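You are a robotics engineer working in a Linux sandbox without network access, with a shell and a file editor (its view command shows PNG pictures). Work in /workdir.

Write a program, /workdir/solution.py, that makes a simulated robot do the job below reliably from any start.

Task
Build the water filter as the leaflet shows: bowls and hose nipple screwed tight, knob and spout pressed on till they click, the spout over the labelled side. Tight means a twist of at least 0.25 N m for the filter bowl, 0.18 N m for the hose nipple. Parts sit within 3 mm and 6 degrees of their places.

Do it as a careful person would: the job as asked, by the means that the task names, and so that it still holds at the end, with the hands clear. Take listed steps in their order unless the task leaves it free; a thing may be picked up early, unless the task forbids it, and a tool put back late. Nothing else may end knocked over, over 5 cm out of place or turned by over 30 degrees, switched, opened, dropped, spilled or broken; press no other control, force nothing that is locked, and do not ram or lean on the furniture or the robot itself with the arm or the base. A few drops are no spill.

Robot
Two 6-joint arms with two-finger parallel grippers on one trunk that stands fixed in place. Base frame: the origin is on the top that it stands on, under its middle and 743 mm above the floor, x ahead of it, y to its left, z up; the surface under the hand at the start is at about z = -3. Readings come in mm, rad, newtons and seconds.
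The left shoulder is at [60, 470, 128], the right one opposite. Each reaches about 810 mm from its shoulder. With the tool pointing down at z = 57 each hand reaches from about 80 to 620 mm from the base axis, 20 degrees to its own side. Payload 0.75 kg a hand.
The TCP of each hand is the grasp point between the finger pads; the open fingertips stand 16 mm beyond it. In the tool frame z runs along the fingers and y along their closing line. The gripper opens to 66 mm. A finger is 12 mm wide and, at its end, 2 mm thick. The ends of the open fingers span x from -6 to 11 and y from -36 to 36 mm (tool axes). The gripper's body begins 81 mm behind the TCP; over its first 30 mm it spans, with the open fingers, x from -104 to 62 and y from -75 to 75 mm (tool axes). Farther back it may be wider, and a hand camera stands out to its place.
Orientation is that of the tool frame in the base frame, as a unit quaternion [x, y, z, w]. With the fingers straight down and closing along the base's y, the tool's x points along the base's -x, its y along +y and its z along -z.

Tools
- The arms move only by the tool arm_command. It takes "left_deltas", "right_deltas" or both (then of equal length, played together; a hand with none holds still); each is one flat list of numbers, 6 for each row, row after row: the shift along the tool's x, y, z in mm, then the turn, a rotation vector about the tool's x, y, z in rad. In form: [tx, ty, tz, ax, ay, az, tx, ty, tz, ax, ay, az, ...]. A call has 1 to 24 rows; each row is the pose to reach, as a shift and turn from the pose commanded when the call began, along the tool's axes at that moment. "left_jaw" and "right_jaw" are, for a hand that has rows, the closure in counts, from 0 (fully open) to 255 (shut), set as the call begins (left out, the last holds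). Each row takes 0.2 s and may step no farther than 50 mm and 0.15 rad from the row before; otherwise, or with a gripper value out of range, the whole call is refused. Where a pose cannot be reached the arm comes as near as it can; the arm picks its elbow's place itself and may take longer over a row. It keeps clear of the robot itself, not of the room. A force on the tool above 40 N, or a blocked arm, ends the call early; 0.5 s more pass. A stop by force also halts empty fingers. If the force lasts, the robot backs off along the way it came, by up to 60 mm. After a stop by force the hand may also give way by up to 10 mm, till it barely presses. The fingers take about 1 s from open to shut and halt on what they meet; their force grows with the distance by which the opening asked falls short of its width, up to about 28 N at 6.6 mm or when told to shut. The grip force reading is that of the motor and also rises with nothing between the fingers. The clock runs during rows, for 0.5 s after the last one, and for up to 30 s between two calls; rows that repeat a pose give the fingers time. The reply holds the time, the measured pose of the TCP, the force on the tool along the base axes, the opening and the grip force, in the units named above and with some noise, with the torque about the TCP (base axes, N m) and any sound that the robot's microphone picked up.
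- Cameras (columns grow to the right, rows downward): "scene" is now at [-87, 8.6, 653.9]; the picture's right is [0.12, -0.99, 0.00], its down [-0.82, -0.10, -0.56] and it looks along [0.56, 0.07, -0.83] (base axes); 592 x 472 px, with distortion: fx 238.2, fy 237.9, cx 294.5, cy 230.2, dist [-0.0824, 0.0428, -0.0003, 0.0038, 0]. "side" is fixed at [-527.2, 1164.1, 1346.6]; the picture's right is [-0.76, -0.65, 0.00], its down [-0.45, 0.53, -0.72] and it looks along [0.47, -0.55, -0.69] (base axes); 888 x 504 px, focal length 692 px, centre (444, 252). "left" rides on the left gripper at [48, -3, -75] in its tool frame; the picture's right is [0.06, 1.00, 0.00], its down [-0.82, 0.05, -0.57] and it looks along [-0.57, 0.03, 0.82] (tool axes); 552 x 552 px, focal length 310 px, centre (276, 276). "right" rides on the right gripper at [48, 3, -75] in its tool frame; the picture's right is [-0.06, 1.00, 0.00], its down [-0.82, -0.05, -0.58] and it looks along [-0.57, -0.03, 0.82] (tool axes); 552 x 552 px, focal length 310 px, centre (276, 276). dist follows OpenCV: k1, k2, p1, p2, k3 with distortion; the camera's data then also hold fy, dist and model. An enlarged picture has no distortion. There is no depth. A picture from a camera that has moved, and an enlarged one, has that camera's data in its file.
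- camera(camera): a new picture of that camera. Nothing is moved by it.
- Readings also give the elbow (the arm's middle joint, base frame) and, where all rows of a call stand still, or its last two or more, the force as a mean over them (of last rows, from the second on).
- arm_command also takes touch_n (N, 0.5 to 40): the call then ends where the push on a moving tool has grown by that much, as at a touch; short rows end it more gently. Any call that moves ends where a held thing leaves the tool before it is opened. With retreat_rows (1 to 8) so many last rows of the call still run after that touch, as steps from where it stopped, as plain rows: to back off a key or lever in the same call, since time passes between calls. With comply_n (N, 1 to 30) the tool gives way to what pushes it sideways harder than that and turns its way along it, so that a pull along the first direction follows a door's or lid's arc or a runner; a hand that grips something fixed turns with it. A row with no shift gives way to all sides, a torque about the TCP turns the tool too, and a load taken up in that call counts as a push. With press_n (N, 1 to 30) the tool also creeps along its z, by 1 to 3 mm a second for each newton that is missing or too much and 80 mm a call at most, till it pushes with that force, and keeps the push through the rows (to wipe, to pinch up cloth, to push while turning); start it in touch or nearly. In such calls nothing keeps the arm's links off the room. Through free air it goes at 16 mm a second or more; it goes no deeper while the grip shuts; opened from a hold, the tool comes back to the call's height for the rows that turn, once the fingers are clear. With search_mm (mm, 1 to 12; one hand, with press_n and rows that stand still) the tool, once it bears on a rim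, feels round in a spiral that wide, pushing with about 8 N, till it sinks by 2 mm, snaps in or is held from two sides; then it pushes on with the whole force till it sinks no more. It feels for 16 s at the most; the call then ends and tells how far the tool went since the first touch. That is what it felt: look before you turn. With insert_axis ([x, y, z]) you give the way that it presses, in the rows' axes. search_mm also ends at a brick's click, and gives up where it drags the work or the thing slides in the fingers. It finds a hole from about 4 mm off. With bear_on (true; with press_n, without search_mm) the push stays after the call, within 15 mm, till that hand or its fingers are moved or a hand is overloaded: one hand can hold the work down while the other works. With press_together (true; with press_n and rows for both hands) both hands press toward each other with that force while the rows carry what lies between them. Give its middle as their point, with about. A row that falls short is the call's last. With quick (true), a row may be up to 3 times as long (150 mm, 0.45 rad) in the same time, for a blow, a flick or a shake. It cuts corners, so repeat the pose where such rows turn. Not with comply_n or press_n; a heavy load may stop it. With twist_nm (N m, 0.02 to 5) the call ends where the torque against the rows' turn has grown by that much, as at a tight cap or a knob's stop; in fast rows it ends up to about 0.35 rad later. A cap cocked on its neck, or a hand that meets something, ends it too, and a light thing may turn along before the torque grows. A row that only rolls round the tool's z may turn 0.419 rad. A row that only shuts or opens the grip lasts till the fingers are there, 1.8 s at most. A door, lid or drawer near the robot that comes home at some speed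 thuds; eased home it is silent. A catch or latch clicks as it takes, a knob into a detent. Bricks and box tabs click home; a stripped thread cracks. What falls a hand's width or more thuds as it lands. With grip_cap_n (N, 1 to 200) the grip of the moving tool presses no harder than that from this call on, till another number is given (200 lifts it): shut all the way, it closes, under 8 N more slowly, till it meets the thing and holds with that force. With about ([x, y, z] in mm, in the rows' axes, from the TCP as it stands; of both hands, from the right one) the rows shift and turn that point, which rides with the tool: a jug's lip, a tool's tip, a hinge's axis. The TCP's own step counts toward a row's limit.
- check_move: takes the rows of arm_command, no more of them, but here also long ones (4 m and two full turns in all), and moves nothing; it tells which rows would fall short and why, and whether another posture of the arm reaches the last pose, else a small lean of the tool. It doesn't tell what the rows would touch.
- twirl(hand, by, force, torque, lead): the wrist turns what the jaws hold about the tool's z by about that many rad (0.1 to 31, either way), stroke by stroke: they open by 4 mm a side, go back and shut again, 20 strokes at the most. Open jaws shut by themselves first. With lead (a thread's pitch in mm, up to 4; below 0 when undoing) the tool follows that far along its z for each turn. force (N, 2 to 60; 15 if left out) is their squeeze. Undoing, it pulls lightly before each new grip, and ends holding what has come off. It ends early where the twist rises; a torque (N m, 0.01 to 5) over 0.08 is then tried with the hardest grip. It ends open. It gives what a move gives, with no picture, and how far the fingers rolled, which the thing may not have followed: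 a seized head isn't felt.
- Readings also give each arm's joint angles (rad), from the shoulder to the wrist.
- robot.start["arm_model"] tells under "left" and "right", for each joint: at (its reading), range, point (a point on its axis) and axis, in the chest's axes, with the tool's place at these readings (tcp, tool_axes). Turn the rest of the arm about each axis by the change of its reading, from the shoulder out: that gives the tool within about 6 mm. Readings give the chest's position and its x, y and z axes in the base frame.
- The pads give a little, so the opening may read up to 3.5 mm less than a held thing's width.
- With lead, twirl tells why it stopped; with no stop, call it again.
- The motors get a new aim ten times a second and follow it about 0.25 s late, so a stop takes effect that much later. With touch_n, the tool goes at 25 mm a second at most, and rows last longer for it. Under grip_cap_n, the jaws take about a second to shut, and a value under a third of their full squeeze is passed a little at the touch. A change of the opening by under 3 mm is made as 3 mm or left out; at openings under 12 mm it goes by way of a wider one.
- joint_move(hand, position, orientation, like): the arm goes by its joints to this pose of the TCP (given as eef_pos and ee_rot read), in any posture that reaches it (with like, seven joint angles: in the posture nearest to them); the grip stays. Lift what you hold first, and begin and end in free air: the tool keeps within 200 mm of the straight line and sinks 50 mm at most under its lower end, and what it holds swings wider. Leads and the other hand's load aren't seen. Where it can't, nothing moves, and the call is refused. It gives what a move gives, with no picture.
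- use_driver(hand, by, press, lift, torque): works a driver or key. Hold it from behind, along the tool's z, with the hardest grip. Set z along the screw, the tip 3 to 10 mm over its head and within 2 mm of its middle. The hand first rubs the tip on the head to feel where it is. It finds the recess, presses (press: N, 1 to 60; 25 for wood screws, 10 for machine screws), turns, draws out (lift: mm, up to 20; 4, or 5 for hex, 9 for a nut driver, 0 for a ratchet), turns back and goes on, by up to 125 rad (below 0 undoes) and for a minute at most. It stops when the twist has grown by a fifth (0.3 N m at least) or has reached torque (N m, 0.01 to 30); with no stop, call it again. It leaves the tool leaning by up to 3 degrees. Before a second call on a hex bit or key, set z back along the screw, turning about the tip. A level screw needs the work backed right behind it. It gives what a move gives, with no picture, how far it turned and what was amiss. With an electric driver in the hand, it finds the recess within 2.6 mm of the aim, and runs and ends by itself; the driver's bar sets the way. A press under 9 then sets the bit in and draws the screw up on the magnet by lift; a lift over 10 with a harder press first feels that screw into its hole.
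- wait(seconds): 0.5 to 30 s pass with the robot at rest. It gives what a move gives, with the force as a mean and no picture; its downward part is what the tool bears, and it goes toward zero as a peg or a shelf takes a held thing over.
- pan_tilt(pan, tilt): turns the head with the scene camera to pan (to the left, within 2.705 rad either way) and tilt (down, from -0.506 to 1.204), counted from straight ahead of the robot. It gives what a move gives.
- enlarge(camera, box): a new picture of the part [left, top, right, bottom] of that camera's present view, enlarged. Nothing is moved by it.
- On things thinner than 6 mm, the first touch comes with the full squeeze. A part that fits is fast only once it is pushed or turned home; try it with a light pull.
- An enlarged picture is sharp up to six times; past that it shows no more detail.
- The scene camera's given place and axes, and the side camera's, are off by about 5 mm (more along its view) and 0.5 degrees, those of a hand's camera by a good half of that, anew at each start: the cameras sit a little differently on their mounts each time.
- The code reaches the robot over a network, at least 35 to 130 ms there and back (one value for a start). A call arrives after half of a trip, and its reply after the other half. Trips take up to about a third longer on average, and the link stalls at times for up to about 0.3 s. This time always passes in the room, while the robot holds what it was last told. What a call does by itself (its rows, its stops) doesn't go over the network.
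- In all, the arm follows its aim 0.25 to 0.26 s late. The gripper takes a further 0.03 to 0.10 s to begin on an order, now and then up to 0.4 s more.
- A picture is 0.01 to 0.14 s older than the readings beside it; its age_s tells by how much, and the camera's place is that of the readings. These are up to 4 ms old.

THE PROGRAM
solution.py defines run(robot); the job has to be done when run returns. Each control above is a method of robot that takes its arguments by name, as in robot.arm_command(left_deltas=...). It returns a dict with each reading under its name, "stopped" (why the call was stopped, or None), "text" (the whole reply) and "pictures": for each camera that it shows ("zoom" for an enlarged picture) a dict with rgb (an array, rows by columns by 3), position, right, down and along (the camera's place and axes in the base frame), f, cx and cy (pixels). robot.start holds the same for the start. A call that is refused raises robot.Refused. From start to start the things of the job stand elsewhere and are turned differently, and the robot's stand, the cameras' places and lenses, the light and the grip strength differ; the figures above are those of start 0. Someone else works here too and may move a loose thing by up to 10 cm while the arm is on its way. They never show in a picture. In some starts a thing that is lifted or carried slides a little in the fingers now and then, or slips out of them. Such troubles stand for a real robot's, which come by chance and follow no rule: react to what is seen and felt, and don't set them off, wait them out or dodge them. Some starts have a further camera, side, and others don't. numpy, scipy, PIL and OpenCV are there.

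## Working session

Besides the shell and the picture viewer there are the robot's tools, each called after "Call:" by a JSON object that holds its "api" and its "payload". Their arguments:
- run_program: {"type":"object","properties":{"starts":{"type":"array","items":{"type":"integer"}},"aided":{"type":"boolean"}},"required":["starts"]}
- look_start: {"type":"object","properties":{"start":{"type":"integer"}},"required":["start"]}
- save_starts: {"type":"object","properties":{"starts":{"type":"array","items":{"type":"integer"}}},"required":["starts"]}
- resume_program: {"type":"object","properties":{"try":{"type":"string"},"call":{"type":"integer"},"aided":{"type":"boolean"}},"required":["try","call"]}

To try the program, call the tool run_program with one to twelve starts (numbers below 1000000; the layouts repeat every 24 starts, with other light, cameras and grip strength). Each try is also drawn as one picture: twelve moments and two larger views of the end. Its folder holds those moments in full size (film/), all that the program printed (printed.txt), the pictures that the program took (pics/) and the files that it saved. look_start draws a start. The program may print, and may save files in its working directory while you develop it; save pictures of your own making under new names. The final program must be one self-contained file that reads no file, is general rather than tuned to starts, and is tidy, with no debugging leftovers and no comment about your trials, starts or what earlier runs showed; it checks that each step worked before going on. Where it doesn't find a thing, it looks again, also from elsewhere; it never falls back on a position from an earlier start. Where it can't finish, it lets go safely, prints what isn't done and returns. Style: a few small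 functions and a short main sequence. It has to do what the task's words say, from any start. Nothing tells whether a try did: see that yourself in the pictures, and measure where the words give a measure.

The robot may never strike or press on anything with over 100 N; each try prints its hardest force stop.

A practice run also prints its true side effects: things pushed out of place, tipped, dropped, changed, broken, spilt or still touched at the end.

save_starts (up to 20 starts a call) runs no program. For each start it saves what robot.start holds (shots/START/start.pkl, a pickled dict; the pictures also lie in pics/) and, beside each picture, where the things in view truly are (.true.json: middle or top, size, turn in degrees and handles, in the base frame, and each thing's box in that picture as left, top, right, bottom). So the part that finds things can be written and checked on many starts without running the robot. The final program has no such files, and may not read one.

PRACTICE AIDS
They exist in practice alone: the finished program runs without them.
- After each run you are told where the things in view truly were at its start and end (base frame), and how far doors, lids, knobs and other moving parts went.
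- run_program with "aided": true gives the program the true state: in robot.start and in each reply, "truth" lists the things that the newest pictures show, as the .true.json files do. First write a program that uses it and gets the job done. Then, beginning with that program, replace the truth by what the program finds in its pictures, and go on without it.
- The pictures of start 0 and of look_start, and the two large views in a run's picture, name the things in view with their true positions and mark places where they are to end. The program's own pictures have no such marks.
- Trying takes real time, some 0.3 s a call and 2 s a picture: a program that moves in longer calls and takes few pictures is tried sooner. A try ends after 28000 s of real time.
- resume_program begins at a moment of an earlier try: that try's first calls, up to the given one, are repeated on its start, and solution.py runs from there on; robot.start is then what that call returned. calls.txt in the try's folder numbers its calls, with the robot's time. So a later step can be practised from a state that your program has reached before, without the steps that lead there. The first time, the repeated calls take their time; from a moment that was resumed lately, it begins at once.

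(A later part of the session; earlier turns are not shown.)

```bash
cd /workdir && cat src/c_parts.py src/d_move.py
```

```text
# ------------------------------------------------------------------ the filter, at scale 1
# Head axes: the origin is in the floor of the middle socket, y points to the inlet, the labels lie toward -x.

HEAD_HEIGHT = 39.3
SOCKETS = [(0, 101), (0, 0), (0, -101)]
INLET, OUTLET, STEM = (-0.3, 184.1), (-37.3, -188.2), (26.5, -188.3)
SOCKET_RING = [(34, 0), (39, 0), (39, 13.75), (36, 13.75), (34, 11.5)]
SPIGOT = [(0, 0), (7.5, 0), (7.5, 13.6), (4.1, 19.8), (0, 19.8)]
SPOUT_LINE = ([(0, 0, z) for z in np.linspace(42, 138, 25)]
              + [(32 - 32 * np.cos(a), 0, 140.7 + 32 * np.sin(a)) for a in np.linspace(0, np.pi, 26)]
              + [(64, 0, z) for z in np.linspace(137, 127, 4)])

SPOUT_LEAN = shift(-0.8) @ spin(Y, 0.042)  # in its stand
RACK_HEIGHT, STAND_HEIGHT = 16.8, 20.0

PIECES = {
    'socket': [Lathe(SOCKET_RING), Lathe(SPIGOT)],
    'head': [Lathe(profile, (*place, 0)) for place in SOCKETS for profile in (SOCKET_RING, SPIGOT)]
    + [Lathe([(7.3, 0), (11.1, 0), (11.1, 19.9), (8.8, 19.9), (7.3, 18.4)], (*INLET, 0), False),
       Block(rectangle(-68.84, 57.65, -228.4, 217.3, -2.27))]
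    + [Block(rectangle(-64.08, -52.75, y - 31.14, y + 31.14, 0)) for _, y in SOCKETS[1:]],
    'sieve': [Lathe([(0, 14.8), (10.4, 14.8), (10.4, 17.9), (4.7, 17.9), (4.7, 28.3), (0, 28.3)])],
    'nipple': [Lathe([(0, 0), (15.8, 0), (15.8, 24.9), (14, 26.6), (5.2, 26.6), (5.2, 47.2), (0, 47.2)])],
    'seal': [Lathe([30.33, 0] + 2.15 * circle(12)[:, :2] + [0, 2.15])],
    'cartridge': [Lathe([(8.45, 0), (22.3, 0), (22.3, 106.2), (10, 106.2), (8.45, 104.6)])],
    'plug': [Lathe([(0, 0), (6.6, 0), (7.6, 2), (7.6, 10.7), (15.9, 10.7), (15.9, 13.6), (6.5, 13.6), (6.5, 26.6),
                    (0, 26.6)])],
    'bowl': [Lathe([(27.8, 0), (32.7, 0), (32.7, 18.4), (27.8, 18.4)]),
             Lathe([(0, 128.8), (21, 128.8), (19.5, 148.7), (0, 148.7)])],
    'knob': [Lathe([(0, 0), (15.9, 0), (15.9, 21), (14.5, 22.7), (0, 22.7)])],
    'spout': [Lathe([(0, 0), (5, 0), (6, 1.5), (6, 15), (12.5, 15), (12.5, 34.5), (5.3, 38), (0, 38)]),
              Tube(SPOUT_LINE, 5.3)],
    'post': [Lathe([(0, -10), (19.5, -10), (19.5, 11.5), (12.5, 11.5), (12.5, 34.5), (5.3, 38), (5.3, 100), (0, 100)])],
    'stand': [Lathe([(0, -10), (19.5, -10), (19.5, 11.5), (12.5, 11.5), (12.5, 34.5), (5.3, 38), (0, 38)]),
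              Block(rectangle(-37.5, 37.5, -37.5, 37.5, -10), spacing=3),
              Tube(apply(SPOUT_LEAN, np.array(SPOUT_LINE)), 5.3)],
}


@dataclass
class Kind:
    """A sort of part. Its own heights count from its foot; the last four are its foot's, in head axes."""
    form: str
    colour: str
    count: int
    usual: float  # the score of a clear sighting
    radius: float
    height: float
    waist: float  # the width that the fingers take
    floor: float  # how far down the fingertips go
    force: float  # the most that it is pushed in with while it is held, in N
    top: float  # where it is clear of all that stands in its place
    mouth: float  # where it begins to go in
    rest: float  # where it is let go
    seat: float  # where it ends


KINDS = {
    'sieve': Kind('sieve', 'green', 1, 0.53, 10.4, 28.3, 9.4, 19.6, 8, 19.9, 19.9, 5.1, 5.1),
    'nipple': Kind('nipple', 'grey', 1, 0.52, 15.8, 47.2, 31.6, 10, 0, 33.4, 23, 17, 11.1),
    'seal': Kind('seal', 'red', 3, 0.63, 32.5, 4.3, 4.3, -1.8, 0, 19.8, 17, 17, -0.45),
    'sediment cartridge': Kind('cartridge', 'white', 1, 0.82, 22.3, 106.2, 44.6, 88, 8, 19.8, 19.8, -0.7, -0.7),
    'carbon cartridge': Kind('cartridge', 'black', 1, 0.82, 22.3, 106.2, 44.6, 88, 8, 19.8, 19.8, -0.7, -0.7),
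    'clay cartridge': Kind('cartridge', 'orange', 1, 0.78, 22.3, 106.2, 44.6, 88, 8, 19.8, 19.8, -0.7, -0.7),
    'plug': Kind('plug', 'blue', 3, 0.62, 15.9, 26.6, 13, 15.6, 28, 105.5, 105.5, 94.8, 94.8),
    'bowl': Kind('bowl', 'white', 3, 0.8, 33.5, 148.7, 41, 133, 0, 121.4, 13.75, 10.3, 3.3),
    'knob': Kind('knob', 'blue', 1, 0.87, 15.9, 22.7, 31.8, 9, 12, 21.6, 21.6, 10.2, 9.2),
    'spout': Kind('spout', '', 1, 0.5, 13, 178, 10.6, 40.5, 16, 18.5, 18.5, 6, 3.5),
}

# ------------------------------------------------------------------ the robot

def camera_pose(picture):
    pose = shift(*picture['position'])
    pose[:3, :3] = Rotation.from_matrix(np.c_[picture['right'], picture['down'], picture['along']]).as_matrix()
    return pose


class Link:
    """The robot and its newest readings."""

    def __init__(self, robot):
        self.robot, self.readings = robot, robot.start

    def call(self, control, **arguments):
        try:
            reply = getattr(self.robot, control)(**arguments)
        except self.robot.Refused as refusal:
            raise Trouble(f'{control} was refused: {refusal}') from refusal
        if 'left_eef_pos' in reply:
            self.readings = reply
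        return reply

    def heard(self, *sounds):
        lines = [line for line in self.readings['text'].splitlines() if line.startswith('heard')]
        return any(sound in line for sound in sounds for line in lines)


class Camera:
    """Takes enlarged pictures, which have no distortion, and evens out their colours."""

    def __init__(self, link, name, picture):
        self.link, self.name, self.lens, self.gain = link, name, View(picture, np.eye(4)), np.ones(3)

    def shoot(self, pose, point, radius):
        local = apply(inv(pose), point[None])[0]
        size = np.array(self.lens.clear.shape[::-1])
        half = size / 2 * np.clip(2 * radius * self.lens.density(local) / size[0], 1 / 6, 1)
        middle = np.clip(self.lens.project(local), half, size - half)
        box = [int(edge) for edge in np.r_[middle - half, middle + half]]
        picture = self.link.call('enlarge', camera=self.name, box=box)['pictures']['zoom']
        return dict(picture, rgb=picture['rgb'] * self.gain)


class Arm:
    """One arm. Joint angles are as they are read; poses are the true ones, as far as `errors` tells."""
    PARKED = np.array([0, -0.47, 1.71, 0, 1.9, 0])
    LEAST_STEP = np.array([0.12, 0.12, 0.12, 0.03, 0.03, 0.2]) * DEG

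    def __init__(self, link, name):
        self.link, self.name = link, name
        self.shoulder = shift(60, 470 if name == 'left' else -470, 128)
        picture = link.readings['pictures'][name]
        self.camera, self.bracket = Camera(link, name, picture), inv(self.reading) @ camera_pose(picture)
        self.errors = np.zeros(18)  # of the shoulder's pose, the joints' zeros and the camera's mount
        self.droop, self.friction = np.zeros(6), np.array([0.44, 0.55, 0.42, 0.1, 0.14, 0.3]) * DEG
        self.aim, self.aim_known, self.opening = self.reading, False, 66.0
        self.part = self.held = None  # what it holds, and the pose of that in tool axes

    @property
    def reading(self):
        pose = shift(*self.link.readings[self.name + '_eef_pos'])
        pose[:3, :3] = Rotation.from_quat(self.link.readings[self.name + '_ee_rot']).as_matrix()
        return pose

    @property
    def q(self):
        return joint_angles(inv(self.shoulder) @ self.reading)

    @property
    def pose(self):
        return self.tool(self.q)

    @property
    def gap(self):
        return self.link.readings[self.name + '_opening']

    def links(self, q):
        base = self.shoulder @ to_pose(self.errors[:6])
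        return [base @ frame for frame in frames(q + self.errors[6:12])]

    def tool(self, q):
        return self.links(q)[2]

    def mount(self):
        return self.bracket @ to_pose(self.errors[12:])

    def angles(self, tool):
        return joint_angles(inv(self.shoulder @ to_pose(self.errors[:6])) @ tool) - self.errors[6:12]

    def look(self, point, radius, masked=True):
        """A view of what lies round a point, without what the fingers cover."""
        picture = self.camera.shoot(self.pose @ self.mount(), point, radius)
        tool = self.tool(joint_angles(inv(self.shoulder) @ camera_pose(picture) @ inv(self.bracket)))
        view = View(picture, tool @ self.mount())
        if masked:
            self.mask(view)
        return view

    def mask(self, view):
        for finger in fingers(self.gap, 75).pieces:
            view.mask(apply(view.pose @ inv(self.mount()), finger.corners))

    def hulls(self):
        """Sets of points that enclose the arm, piece by piece."""
        elbow, wrist, tool = self.links(self.q)
        star = unit(np.array(list(itertools.product((-1, 0, 1), repeat=3))))
        joints = origin(np.array([self.shoulder, elbow, wrist, tool @ shift(z=-130)]))
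        return ([np.vstack([a + 48 * star, b + 48 * star]) for a, b in zip(joints, joints[1:])]
                + [apply(tool, ball[:3] + (ball[3] + 3) * star) for ball in HAND_BALLS]
                + [apply(tool, finger.corners) for finger in fingers(self.gap, 75).pieces])

    def send(self, aims, **options):
        """Commands poses in as few calls as it takes; tells why it was stopped, if it was."""
        rows = []
        for before, after in zip([self.aim, *aims], aims):
            step = to_vector(inv(before) @ after)
            count = 1 if abs(step[:5]).max() < 1e-6 else int(max(norm(step[:3]) / 49, norm(step[3:]) / 0.147)) + 1
            rows.extend(before @ to_pose(np.linspace(0, step, count + 1)[1:]))
        for batch in np.array_split(rows, (len(rows) + 23) // 24):
            deltas = {self.name + '_deltas': to_vector(inv(self.aim) @ batch).ravel().tolist(),
                      self.name + '_jaw': int(round(255 * (1 - self.opening / 66)))}
            stopped = self.link.call('arm_command', **deltas, **options)['stopped']
            if stopped:
                self.aim, self.aim_known = self.reading, False
                return stopped
            self.aim = batch[-1]
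        return None

    def follow(self, path, free=True):
        """Runs through joint angles, aiming past sag and friction; in free air it learns both."""
        at, aims = self.q, []
        for q in path:
            way = np.sign(q - at) * (abs(q - at) > 0.7 * self.LEAST_STEP)
            at = np.where(way, q, at)
            aims.append(self.shoulder @ frames(q - sag(q) - self.droop + self.friction * way)[2])
        stopped = self.send(aims)
        if stopped:
            raise Trouble(f'the {self.name} arm was stopped: {stopped}')
        if free:
            miss = np.clip(self.q - path[-1], -DEG, DEG) * abs(way)
            self.droop += 0.5 * miss
            self.friction = np.clip(self.friction - 0.15 * miss * way, 0, 1.2 * DEG)

    def travel(self, path, room):
        """Goes along a path of joint angles: gently at both ends, and slowly where there is little room."""
        tools = self.tool(path)
        steps = to_vector(inv(tools[:-1]) @ tools[1:])
        lasts = np.maximum(norm(steps[:, :3], axis=1) / 42, norm(steps[:, 3:], axis=1) / 0.135)
        way = np.r_[0, np.cumsum(lasts / np.clip(room[1:] / 50, 0.25, 1))]
        rows = np.arange(int(way[-1] + 3.5))
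        pace = np.cumsum(np.minimum(1, np.minimum(0.35 + 0.35 * rows, 0.04 + 0.3 * rows[::-1] ** 1.5)))
        self.follow(np.transpose([np.interp(pace / pace[-1] * way[-1], way, angle) for angle in path.T]))

    def glide(self, goal, step=15, free=True):
        """Goes straight to a pose."""
        start = self.pose
        way = to_vector(inv(start) @ goal)
        count = int(max(norm(way[:3]) / step, norm(way[3:]) / 0.1) * 1.4) + 1
        shares = np.sin(np.linspace(0, np.pi / 2, count + 1)[1:, None])
        self.follow(self.within_reach(start @ to_pose(shares * way)), free)

    def within_reach(self, tools):
        q = self.angles(tools)
        if (q < LOWEST - [0, 0, 0.15, 0.5, 0.15, 0.07]).any() or (q > HIGHEST + 0.06).any():
            raise Trouble(f'a pose is beyond the {self.name} arm')
        return q

    def nudge(self, goal, tip, free=True):
        """A small step to a pose. Big joints rest where theirs is too small, and the wrist makes up for them at the tip."""
        q = self.within_reach(goal)
        rest = (self.q - q) * (abs(self.q - q) < self.LEAST_STEP) * [1, 1, 1, 0, 0, 0]
        slope = jacobian(lambda angles: apply(self.tool(angles), tip[None])[0, :2], q)
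        wrist = slope[:, 3:5]
        rest[3:5] = -np.linalg.solve(wrist.T @ wrist + 900 * np.eye(2), wrist.T @ slope @ rest)
        self.follow([q + rest], free)

    def miss(self, goal, tip):
        return (apply(self.pose, tip[None]) - apply(goal, tip[None]))[0]

    def settle(self, goal, tip, sideways, upward=1.2):
        """Nudges until the tip (in tool axes) is so close to where the goal has it."""
        for attempt in range(9):
            miss = self.miss(goal, tip) / (1 + 0.08 * attempt)
            if norm(miss[:2]) < sideways and abs(miss[2]) < upward:
                return
            self.nudge(goal, tip)

    def push(self, q, force):
        """Bears straight down with about this force, from a posture in touch."""
        give = sag(q, force) - sag(q)
        way = np.sign(give) * (abs(give) > self.LEAST_STEP)
        return self.send([self.shoulder @ frames(q + give - sag(q) - self.droop + self.friction * way)[2]])

    def grip(self, opening):
        self.opening = min(opening, 66)
        self.send([self.aim])

    def roll(self, angle, pace=0.41, **options):
        count = int(abs(angle) / pace) + 1
        return self.send(list(self.aim @ spin(Z, np.linspace(0, angle, count + 1)[1:])), **options)

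    def take_aim(self):
        """Makes the commanded pose known, as it is not at the start or after a stop."""
        if not self.aim_known:
            aim = self.shoulder @ frames(self.q - sag(self.q))[2]
            try:
                self.link.call('joint_move', hand=self.name, position=origin(aim).tolist(),
                               orientation=Rotation.from_matrix(aim[:3, :3]).as_quat().tolist(),
                               like=list(self.link.readings[self.name + '_joint angles']))
            except Trouble:
                return
            self.aim, self.aim_known, self.droop = aim, True, np.zeros(6)

    def withdraw(self):
        """Draws the hand up and in, then swings it aside: safe before anything has been seen."""
        self.take_aim()
        drawn_in = np.where([1, 0, 0, 0, 0, 1], self.q, self.PARKED)
        self.travel(np.r_[np.linspace(self.q, drawn_in, 40), np.linspace(drawn_in, self.PARKED, 40)], np.full(80, 50))


# ------------------------------------------------------------------ keeping clear

PINCH = np.array([3.5, 0, 13.0])  # where the pads meet a part, in tool axes
HAND_BALLS = np.array([(x, y, -86, 15) for x in (-18, 7) for y in np.linspace(-63, 63, 7)]
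                      + [(x, 0, -85, 15) for x in (32, 49)] + [(x, 0, -111, 28) for x in (-45, -66, -87)]
                      + [(0, 0, z, 42) for z in (-125, -160, -200)], float)
NO_LOAD = np.zeros((0, 4))
BERTH = 22


@dataclass
class Solid:
    """A prism about the z axis of its pose: a rectangle of half sizes `half`, grown by `radius`."""
    pose: np.ndarray
    radius: float
    bottom: float
    top: float
    half: tuple = (0, 0)

    def distance(self, points):
        local = (points - origin(self.pose)) @ self.pose[:3, :3]
        x, y = abs(local[..., 0]) - self.half[0], abs(local[..., 1]) - self.half[1]
        side = np.hypot(np.maximum(x, 0), np.maximum(y, 0)) + np.minimum(np.maximum(x, y), 0) - self.radius
        over = np.maximum(local[..., 2] - self.top, self.bottom - local[..., 2])
        return np.hypot(np.maximum(side, 0), np.maximum(over, 0)) + np.minimum(np.maximum(side, over), 0)


def clearances(arm, q, opening, solids, load=NO_LOAD):
    """How far hand, forearm and load keep from each solid at each q; the very fingertips may touch."""
    tips = [np.c_[finger_section(opening, back) * [1, side, 1], np.full(4, min(back / 3 - 4, 3))]
            for back in (0, 6, 13, 22, 33, 45, 58, 72) for side in (1, -1)]
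    balls = np.vstack([*tips, HAND_BALLS, load])
    elbow, _, tool = arm.links(q)
    points = np.concatenate([apply(tool, balls[:, :3]), apply(elbow, np.outer(np.arange(50, 300, 50), [0, 0, 1]))], -2)
    radii = np.r_[balls[:, 3], np.full(5, 40)]
    room = np.full(q.shape[:-1] + (len(solids),), 80.0)
    for k, solid in enumerate(solids):
        near = solid.distance(origin(tool) - 60 * tool[..., :3, 2]) < 290
        if near.any():
            room[near, k] = (solid.distance(points[near]) - radii).min(-1)
    return room


def reachable(q):
    return ((q > LOWEST) & (q < HIGHEST)).all(-1)


def waypoints(arm, ends):
    """Postures to go by between two others: over and behind both, and high between them."""
    random = np.random.default_rng(0)
    between = ends[0] + np.clip(random.uniform(-0.5, 1.5, (300, 1)), 0, 1) * (ends[1] - ends[0])
    aside = random.normal(size=(2, 300)) * random.uniform(0, 100, 300)
    high = arm.angles(shift(*aside, random.uniform(10, 280, 300)) @ arm.tool(between))
    back, up = np.mgrid[0:121:40, 0:161:40].reshape(2, -1)[:, 1:, None]
    exits = arm.angles(shift(z=up) @ arm.tool(ends) @ shift(z=-back)).reshape(-1, 6)
    stops = np.vstack([exits, high[abs(high - between)[:, 5] < 1.5], np.where([1, 0, 0, 0, 0, 1], ends, arm.PARKED)])
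    return stops[reachable(stops)]


def route(arm, goal, solids, opening, load=NO_LOAD, up=None, berth=BERTH):
    """A clear way to the goal, as joint angles, and the room along it; `up` (tool axes) is kept from tipping."""
    ends = np.array([arm.q, goal])
    end_room, end_tools = clearances(arm, ends, opening, solids, load) - 2, arm.tool(ends)

    def length(a, b):
        return norm((b - a) * [450, 450, 350, 220, 220, 120], axis=-1)

    def leg(a, b, step):
        return np.linspace(a, b, int(length(a, b) / step) + 3)

    def clear(q):
        tools = arm.tool(q)
        needed = np.min(end_room + berth / 110 * norm(origin(tools[:, None] - end_tools), axis=2, keepdims=True), 1)
        fine = (clearances(arm, q, opening, solids, load) >= np.minimum(needed, berth)).all(1)
        if up is not None:
            fine &= np.arccos(0.999 * tools[:, 2, :3] @ up) < np.arccos(0.999 * end_tools[:, 2, :3] @ up).max() + 0.35
        return fine

    stops = waypoints(arm, ends)
    stops = np.vstack([ends, stops[clear(stops)]])
    lengths, checked = length(stops[:, None], stops) + 60, set()
    for _ in range(400):
        onward = dijkstra(lengths, indices=1, return_predecessors=True)[1]
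        if onward[0] < 0:
            break
        way = [0]
        while way[-1] != 1:
            a, b = way[-1], onward[way[-1]]
            if (a, b) not in checked and not clear(leg(stops[a], stops[b], 14)).all():
                lengths[a, b] = lengths[b, a] = np.inf
                break
            checked.add((a, b))
            way.append(b)
        else:
            path = np.vstack([leg(a, b, 6) for a, b in zip(stops[way], stops[way[1:]])])
            return path, clearances(arm, path, opening, solids, load).min(1)
    if berth > 8:
        return route(arm, goal, solids, opening, load, up, berth / 2)
    raise Trouble(f'the {arm.name} arm finds no clear way')


def strain(arm, tools, opening, solids):
    """What each row of tool poses costs the arm as a straight move: infinite if it can't be done."""
    q = arm.angles(tools)
    fine = reachable(q).all(1) & (np.ptp(q[..., 5], axis=1) < 1)
    costs = np.full(len(q), np.inf)
    if fine.any():
        q = q[fine]
        room = clearances(arm, q, opening, solids).min(1)
        awkward = (4 * np.maximum(0.9 - q[..., 2], 0) + 0.5 * abs(q[..., 3]) + 3 * np.maximum(0.8 - q[..., 4], 0)
                   + 0.12 * abs(q[..., 5]) + 3 * np.maximum(abs(q[..., 5]) - 2.6, 0))
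        costs[fine] = np.where(room.min(1) > 1, awkward.max(1) + (np.maximum(14 - room, 0) ** 2).sum(1) / 25, np.inf)
    return costs
```

```bash
cd /workdir && cat src/e_world.py
```

```text
# ------------------------------------------------------------------ what is where

TABLE_AREA = (40, 580, -640, 700)


@dataclass(eq=False)
class Part:
    name: str
    kind: Kind
    pose: np.ndarray = None  # None while it isn't known
    fitted: bool = False


class Job:
    """The robot, the head and the parts."""

    def __init__(self, robot):
        self.link = Link(robot)
        self.arms = [Arm(self.link, name) for name in ('left', 'right')]
        self.parts = [Part(name, kind) for name, kind in KINDS.items() for _ in range(kind.count)]
        self.scene = self.scene_pose = self.head = self.rack = self.stand = None
        self.scale = 0.96

    @property
    def table(self):
        return self.head[2, 3] - HEAD_HEIGHT * self.scale

    def shape(self, form, colour=''):
        return Shape(PIECES[form], colour, self.scale)

    def on_head(self, x, y, z=0.0):
        return self.head @ shift(*self.scale * np.array([x, y, z]))

    def overlook(self, point, radius):
        """A view from the robot's head of what lies round a point, without what the arms cover."""
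        view = View(self.scene.shoot(self.scene_pose, point, radius), self.scene_pose)
        for arm in self.arms:
            for corners in arm.hulls():
                view.mask(corners)
        return view

    def balls(self, part):
        """Balls that fill a part, in its own axes."""
        kind = part.kind
        if kind.form == 'spout':
            balls = np.array([(*point, 7) for point in SPOUT_LINE[::3]] + [(0, 0, 7, 7), (0, 0, 26, 16)])
        else:
            size = min(kind.height, kind.radius) / 2
            balls = np.array([(*(kind.radius - size) * spoke[:2], z, size) for spoke in circle(8)
                              for z in np.linspace(size, kind.height - size, int(kind.height / 25) + 2)])
        return balls * self.scale

    def blockers(self, part):
        """What may hide some of a part."""
        near = [other for other in self.parts if other is not part and other.pose is not None
                and norm(origin(other.pose - part.pose)[:2]) < 130]
        return [(self.shape('head'), self.head)] + [(self.shape(other.kind.form), other.pose) for other in near]

    def plate(self):
        return Solid(self.on_head(-5.6, -5.5), 0, -60, 0, (63.5 * self.scale, 223 * self.scale))

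    def fixtures(self):
        """The head, the holders, the robot's own fixed parts, and the leaflet as a wall behind the parts."""
        s, table = self.scale, self.table
        farthest = max([470] + [part.pose[0, 3] for part in self.parts if part.pose is not None])
        solids = [Solid(shift(max(530, farthest + 40), 0, table) @ spin(Y, 0.2) @ shift(200), 0, -50, 350, (200, 900)),
                  Solid(np.eye(4), 55, -20, 70), Solid(spin(Y, -0.2), 40, 0, 700), self.plate()]
        posts = [(place, 39, 13.75) for place in SOCKETS] + [(place, 7.5, 20) for place in SOCKETS]
        posts += [(INLET, 11, 20), (OUTLET, 14, 18.5), (STEM, 11.5, 7), (STEM, 4, 21.6)]
        solids += [Solid(self.on_head(*place), radius * s, 0, top * s) for place, radius, top in posts]
        for arm in self.arms:
            solids += [Solid(arm.shoulder, 95, -130, 45), Solid(arm.shoulder, 120, -130, -90),
                       Solid(arm.shoulder @ shift(-50), 0, -140, -124, (175, 120))]
        if self.rack is not None:
            solids += [Solid(self.rack @ shift(y=y * s), 0, -20, 0, (120 * s, 3)) for y in (-19, 19)]
            solids += [Solid(self.rack, 0, -20, -10 * s, (122 * s, 38 * s))]
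        if self.stand is not None:
            solids += [Solid(self.stand, 0, -25, -10 * s, (38 * s, 38 * s)), Solid(self.stand, 20 * s, -25, 12 * s)]
        return solids

    def clutter(self, but=None):
        solids = self.fixtures()
        for part in self.parts:
            if part is but or part.pose is None:
                continue
            if part.kind.form == 'spout':
                s = self.scale
                solids += [Solid(part.pose, 13 * s, 0, 38 * s), Solid(part.pose, 7, 0, 150 * s),
                           Solid(part.pose @ shift(32 * s), 7, 123 * s, 178 * s, (32 * s, 0))]
            else:
                solids.append(Solid(part.pose, part.kind.radius * self.scale, 0, part.kind.height * self.scale))
        return solids

    def solids(self, but=None):
        return self.clutter(but) + [Solid(shift(z=self.table), 0, -200, 0, (2000, 2000))]

    def go(self, arm, q, berth=BERTH):
        """Brings an arm, with the part that it holds, to joint angles; the other arm makes way first."""
        for other in self.arms:
            if other is not arm and q is not Arm.PARKED:
                self.park(other)
        arm.take_aim()
        load, up = NO_LOAD, None
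        if arm.part is not None:
            balls = self.balls(arm.part)
            load, up = np.c_[apply(arm.held, balls[:, :3]), balls[:, 3]], arm.held[:3, 2]
        arm.travel(*route(arm, q, self.solids(arm.part), max(arm.gap, arm.opening), load, up, berth))

    def park(self, arm):
        if abs(arm.q - Arm.PARKED).max() > 0.1:
            self.go(arm, Arm.PARKED)


def sighting(views, shape, pose, spread, frame=None):
    """The pose, fitted to the views, and its score in the first."""
    pose, share = refine(views, shape, pose, np.array(spread), frame)
    return share * match(views[0], shape, pose[None], 0.7)[0], pose


def table_views(job):
    return [job.overlook(np.array([x, y, 40.0]), 235) for x in (190, 420) for y in (490, 180, -130, -440)]


def white_balance(job, views):
    """The gains that bring the head's plate to one light grey."""
    spots = np.array([origin(job.on_head(x, y)) for x in (-45, 45) for y in (-150, -50, 50, 150, 205)])
    colours = [view.read(view.rgb, pixel) for view in views for pixel in view.project(spots) if view.read(view.clear, pixel)]
    return np.float32(210 / np.median(colours, 0))


def find_head(job, views):
    """Places the head by its three blue sockets, and takes a first scale from the table's usual height."""
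    socket = job.shape('socket', 'blue')
    rings = apart([(match(view, socket, pose[None], 1.5)[0], pose) for view in views
                   for pose in search(view, socket, 34, TABLE_AREA, 5)], 50)[:6]
    if len(rings) < 3:
        raise Trouble('the filter head is not in sight')
    a, b, c = min(itertools.permutations([origin(pose) for _, pose in rings], 3),
                  key=lambda row: norm(row[0] + row[2] - 2 * row[1]) + abs(norm(row[0] - row[2]) - 194) / 2)
    job.scale = norm(a - c) / 202
    near = [view for view in views if view.read(view.clear, view.project(b))]
    guesses = shift(*b) @ spin(Z, np.arctan2(a[1] - c[1], a[0] - c[0]) + np.array([-0.5, 0.5]) * np.pi)
    pose, share = max((refine(near, job.shape('head'), guess, np.array([5, 5, 8, 0.01, 0.01, 0.03]), reaches=(5, 3, 2, 1))
                       for guess in guesses), key=lambda fit: fit[1])
    if share < 0.5:
        raise Trouble('the filter head is not in sight')
    eye = origin(job.scene_pose)
    stretch = (eye[2] + 4) / (eye[2] - pose[2, 3] + HEAD_HEIGHT * job.scale)
    job.scale *= stretch
    job.head = shift(*eye + stretch * (origin(pose) - eye)) @ spin(Z, np.arctan2(pose[1, 0], pose[0, 0]))
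    job.scene.gain = white_balance(job, near)
    for view in views:
        view.rgb, view.layers = view.rgb * job.scene.gain, {}


def align_scene(job, views):
    """Corrects the scene camera's pose so that it sees the head where the arms have it."""
    near = [view for view in views if view.read(view.clear, view.project(origin(job.head)))]
    seen, _ = refine(near, job.shape('head'), job.head, np.array([10, 10, 15, 0.015, 0.015, 0.02]), reaches=(5, 3, 2, 1, 1))
    job.scene_pose = job.head @ inv(seen) @ job.scene_pose
    for view in views:
        view.pose = job.scene_pose


def spout_sightings(job, views, area):
    """Where the spout may stand in its holder."""
    post, stand = job.shape('post'), job.shape('stand')
    level = job.table + STAND_HEIGHT * job.scale
    posts = apart([(match(view, post, pose[None], 1.5)[0], pose) for view in views
                   for pose in search(view, post, level, area, 3)])
    spread = np.array([2, 2, 0.7, 0.004, 0.004, 0.1])
    for _, pose in posts[:8]:
        view = max(views, key=lambda view: view.read(view.clear, view.project(
            origin(pose) + 60 * circle(12) + np.outer(np.arange(12) % 2, [0, 0, 170]))).sum())
        pose = max(pose @ spin(Z, np.arange(36) * 10 * DEG), key=lambda turned: match(view, stand, turned[None], 3)[0])
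        yield sighting([view], stand, hunt(view, stand, pose, spread, pose, 3), spread)


def sightings(job, views, kind, area):
    """Scores and poses of what looks like a loose part of this kind."""
    if kind.form == 'spout':
        yield from spout_sightings(job, views, area)
        return
    shape = job.shape(kind.form, kind.colour)
    for view, height in itertools.product(views, (0, RACK_HEIGHT) if kind.form == 'seal' else (0,)):
        for pose in search(view, shape, job.table + height * job.scale, area, kind.count + 2):
            score, pose = sighting([view], shape, pose, [3, 3, 0.05, 0.001, 0.001, 0])
            yield score * (1.2 if height and job.rack is None else 1), pose


def take_stock(job, views, area=TABLE_AREA):
    """Finds the loose parts in the views; one that isn't seen keeps the place that it had."""
    loose = [part for part in job.parts if not part.fitted]
    seen = apart([(score / KINDS[name].usual, pose, name) for name in {part.name for part in loose}
                  for score, pose in sightings(job, views, KINDS[name], area) if job.plate().distance(origin(pose)) > 5])
    for score, pose, name in seen:
        like = [part for part in loose if part.name == name]
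        if like and score > 0.52:
            part = min(like, key=lambda part: 40 if part.pose is None else norm(origin(part.pose - pose)))
            loose.remove(part)
            part.pose = pose
            if name == 'spout':
                job.stand, part.pose = pose, pose @ SPOUT_LEAN
    racked = [origin(part.pose) for part in job.parts if part.name == 'seal' and not part.fitted
              and part.pose is not None and part.pose[2, 3] > job.table + 8]
    if len(racked) == 3:
        along = np.linalg.svd(racked - np.mean(racked, 0))[2][0]
        job.rack = shift(*np.mean(racked, 0)) @ spin(Z, np.arctan2(along[1], along[0]))


# ------------------------------------------------------------------ calibration

ERROR_SPREAD = np.r_[15, 15, 12, np.full(3, DEG), np.array([1, 1, 1, 2.5, 2.5, 2.5]) * DEG, 3, 3, 4, np.full(3, 0.4 * DEG)]


def lookouts(job, arm, points, near, far, berth):
    """Many clear postures from which the hand's camera has one of the points in the free half of its picture."""
    random = np.random.default_rng(1)
    yaw, tilt, roll, distance = random.uniform([-np.pi, 0, -np.pi, near], [np.pi, 0.7, np.pi, far], (1500, 4)).T
    q = arm.angles(shift(*random.choice(points, 1500).T) @ spin(Z, yaw) @ spin(Y, np.pi - tilt) @ spin(Z, roll)
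                   @ shift(0.25 * distance - 48, 0, 75 - 0.97 * distance))
    q = q[reachable(q) & (q[:, 2] > 0.6) & (q[:, 4] > 0.6)]
    return q[clearances(arm, q, 66, job.solids()).min(1) > berth]


def telling_postures(arm, postures, count):
    """The postures that tell the most about the arm's errors, in a handy order."""
    def slope(q):
        def camera(errors):
            return (to_pose(errors[:6]) @ frames(q + errors[6:12])[2] @ arm.bracket @ to_pose(errors[12:]))
        undo = inv(camera(np.zeros(18)))
        return jacobian(lambda x: to_vector(undo @ camera(x * ERROR_SPREAD)) / np.repeat([0.3, 0.001], 3), np.zeros(18))

    slopes = slope(postures)
    gains = np.swapaxes(slopes, 1, 2) @ slopes
    known, chosen = np.eye(18), []
    for _ in range(count):
        chosen.append(np.linalg.slogdet(known + gains)[1].argmax())
        known = known + gains[chosen[-1]]
    return sorted(postures[chosen], key=lambda q: q[5])


def measure_head(job, arm, doubt):
    """The edges of the head and of the fingers in one picture, for an arm whose errors are that much in doubt."""
    view = arm.look(origin(job.head), 1000, masked=False)
    q, tool = arm.angles(view.pose @ inv(arm.mount())), view.pose @ inv(arm.mount())
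    found = {}
    for name, shape, pose, spread, slack in (('fingers', fingers(66, 28), tool, [3, 3, 3, 0.005, 0.005, 0.005], 3),
                                             ('head', job.shape('head', 'blue'), job.head, [14, 14, 14, 0.05, 0.05, 0.05], 12)):
        spread = np.array(spread)
        pose = hunt(view, shape, pose, spread * doubt, view.pose, slack * doubt)
        pose, share = refine([view], shape, pose, spread, view.pose, (3, 2, 1.2, 0.8))
        if share > 0.5:
            found[name] = find_edges(view, shape, pose, 0.6)
        arm.mask(view)
    return [(arm, q, name, edges, job.scale) for name, edges in found.items()]


def adjust(job, records):
    """Solves for both arms' errors and for the scale, so that all recorded edges fit."""
    def adopt(x):
        job.arms[0].errors, job.arms[1].errors = x[:36].reshape(2, 18) * ERROR_SPREAD
        job.scale = records[0][4] + 0.015 * x[36]

    def misses(x):
        adopt(x)
        return np.concatenate([
            edges.misses(edges.view.pose @ inv(arm.mount())) / 0.8 if name == 'fingers' else
            edges.misses(edges.view.pose @ inv(arm.tool(q) @ arm.mount()) @ job.head
                         @ np.diag([job.scale / scale] * 3 + [1]))
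            for arm, q, name, edges, scale in records])

    x = np.r_[job.arms[0].errors / ERROR_SPREAD, job.arms[1].errors / ERROR_SPREAD, (job.scale - records[0][4]) / 0.015]
    for outlier in (30, 3, 0.5):
        x = solve(misses, x, outlier, 2)
    return np.median(abs(misses(x)))


def calibrate(job):
    """Each hand looks at the head from several sides, which tells where its fingers and its camera truly are."""
    records = []
    for arm in job.arms:
        spots = np.array([origin(job.on_head(0, y)) for y in range(-100, 101, 25)])
        views = []
        for q in telling_postures(arm, lookouts(job, arm, spots, 180, 320, 45), 8):
            job.go(arm, q, berth=45)
            found = measure_head(job, arm, 1 if len(views) < 3 else 0.4)
            views += [edges.view for _, _, name, edges, _ in found if name == 'head']
            records += found
            misfit = adjust(job, records) if records else np.inf
        if len(views) < 5 or misfit > 0.6:
            raise Trouble(f'the {arm.name} arm could not be calibrated on the head')
        arm.camera.gain = white_balance(job, views[3:])


def get_bearings(job):
    for arm in job.arms:
        arm.withdraw()
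    job.link.call('pan_tilt', pan=0.12, tilt=1.0)
    picture = job.link.call('camera', camera='scene')['pictures']['scene']
    job.scene, job.scene_pose = Camera(job.link, 'scene', picture), camera_pose(picture)
    views = table_views(job)
    find_head(job, views)
    align_scene(job, views)
    take_stock(job, views)
    calibrate(job)
    align_scene(job, views)
    take_stock(job, views)
```

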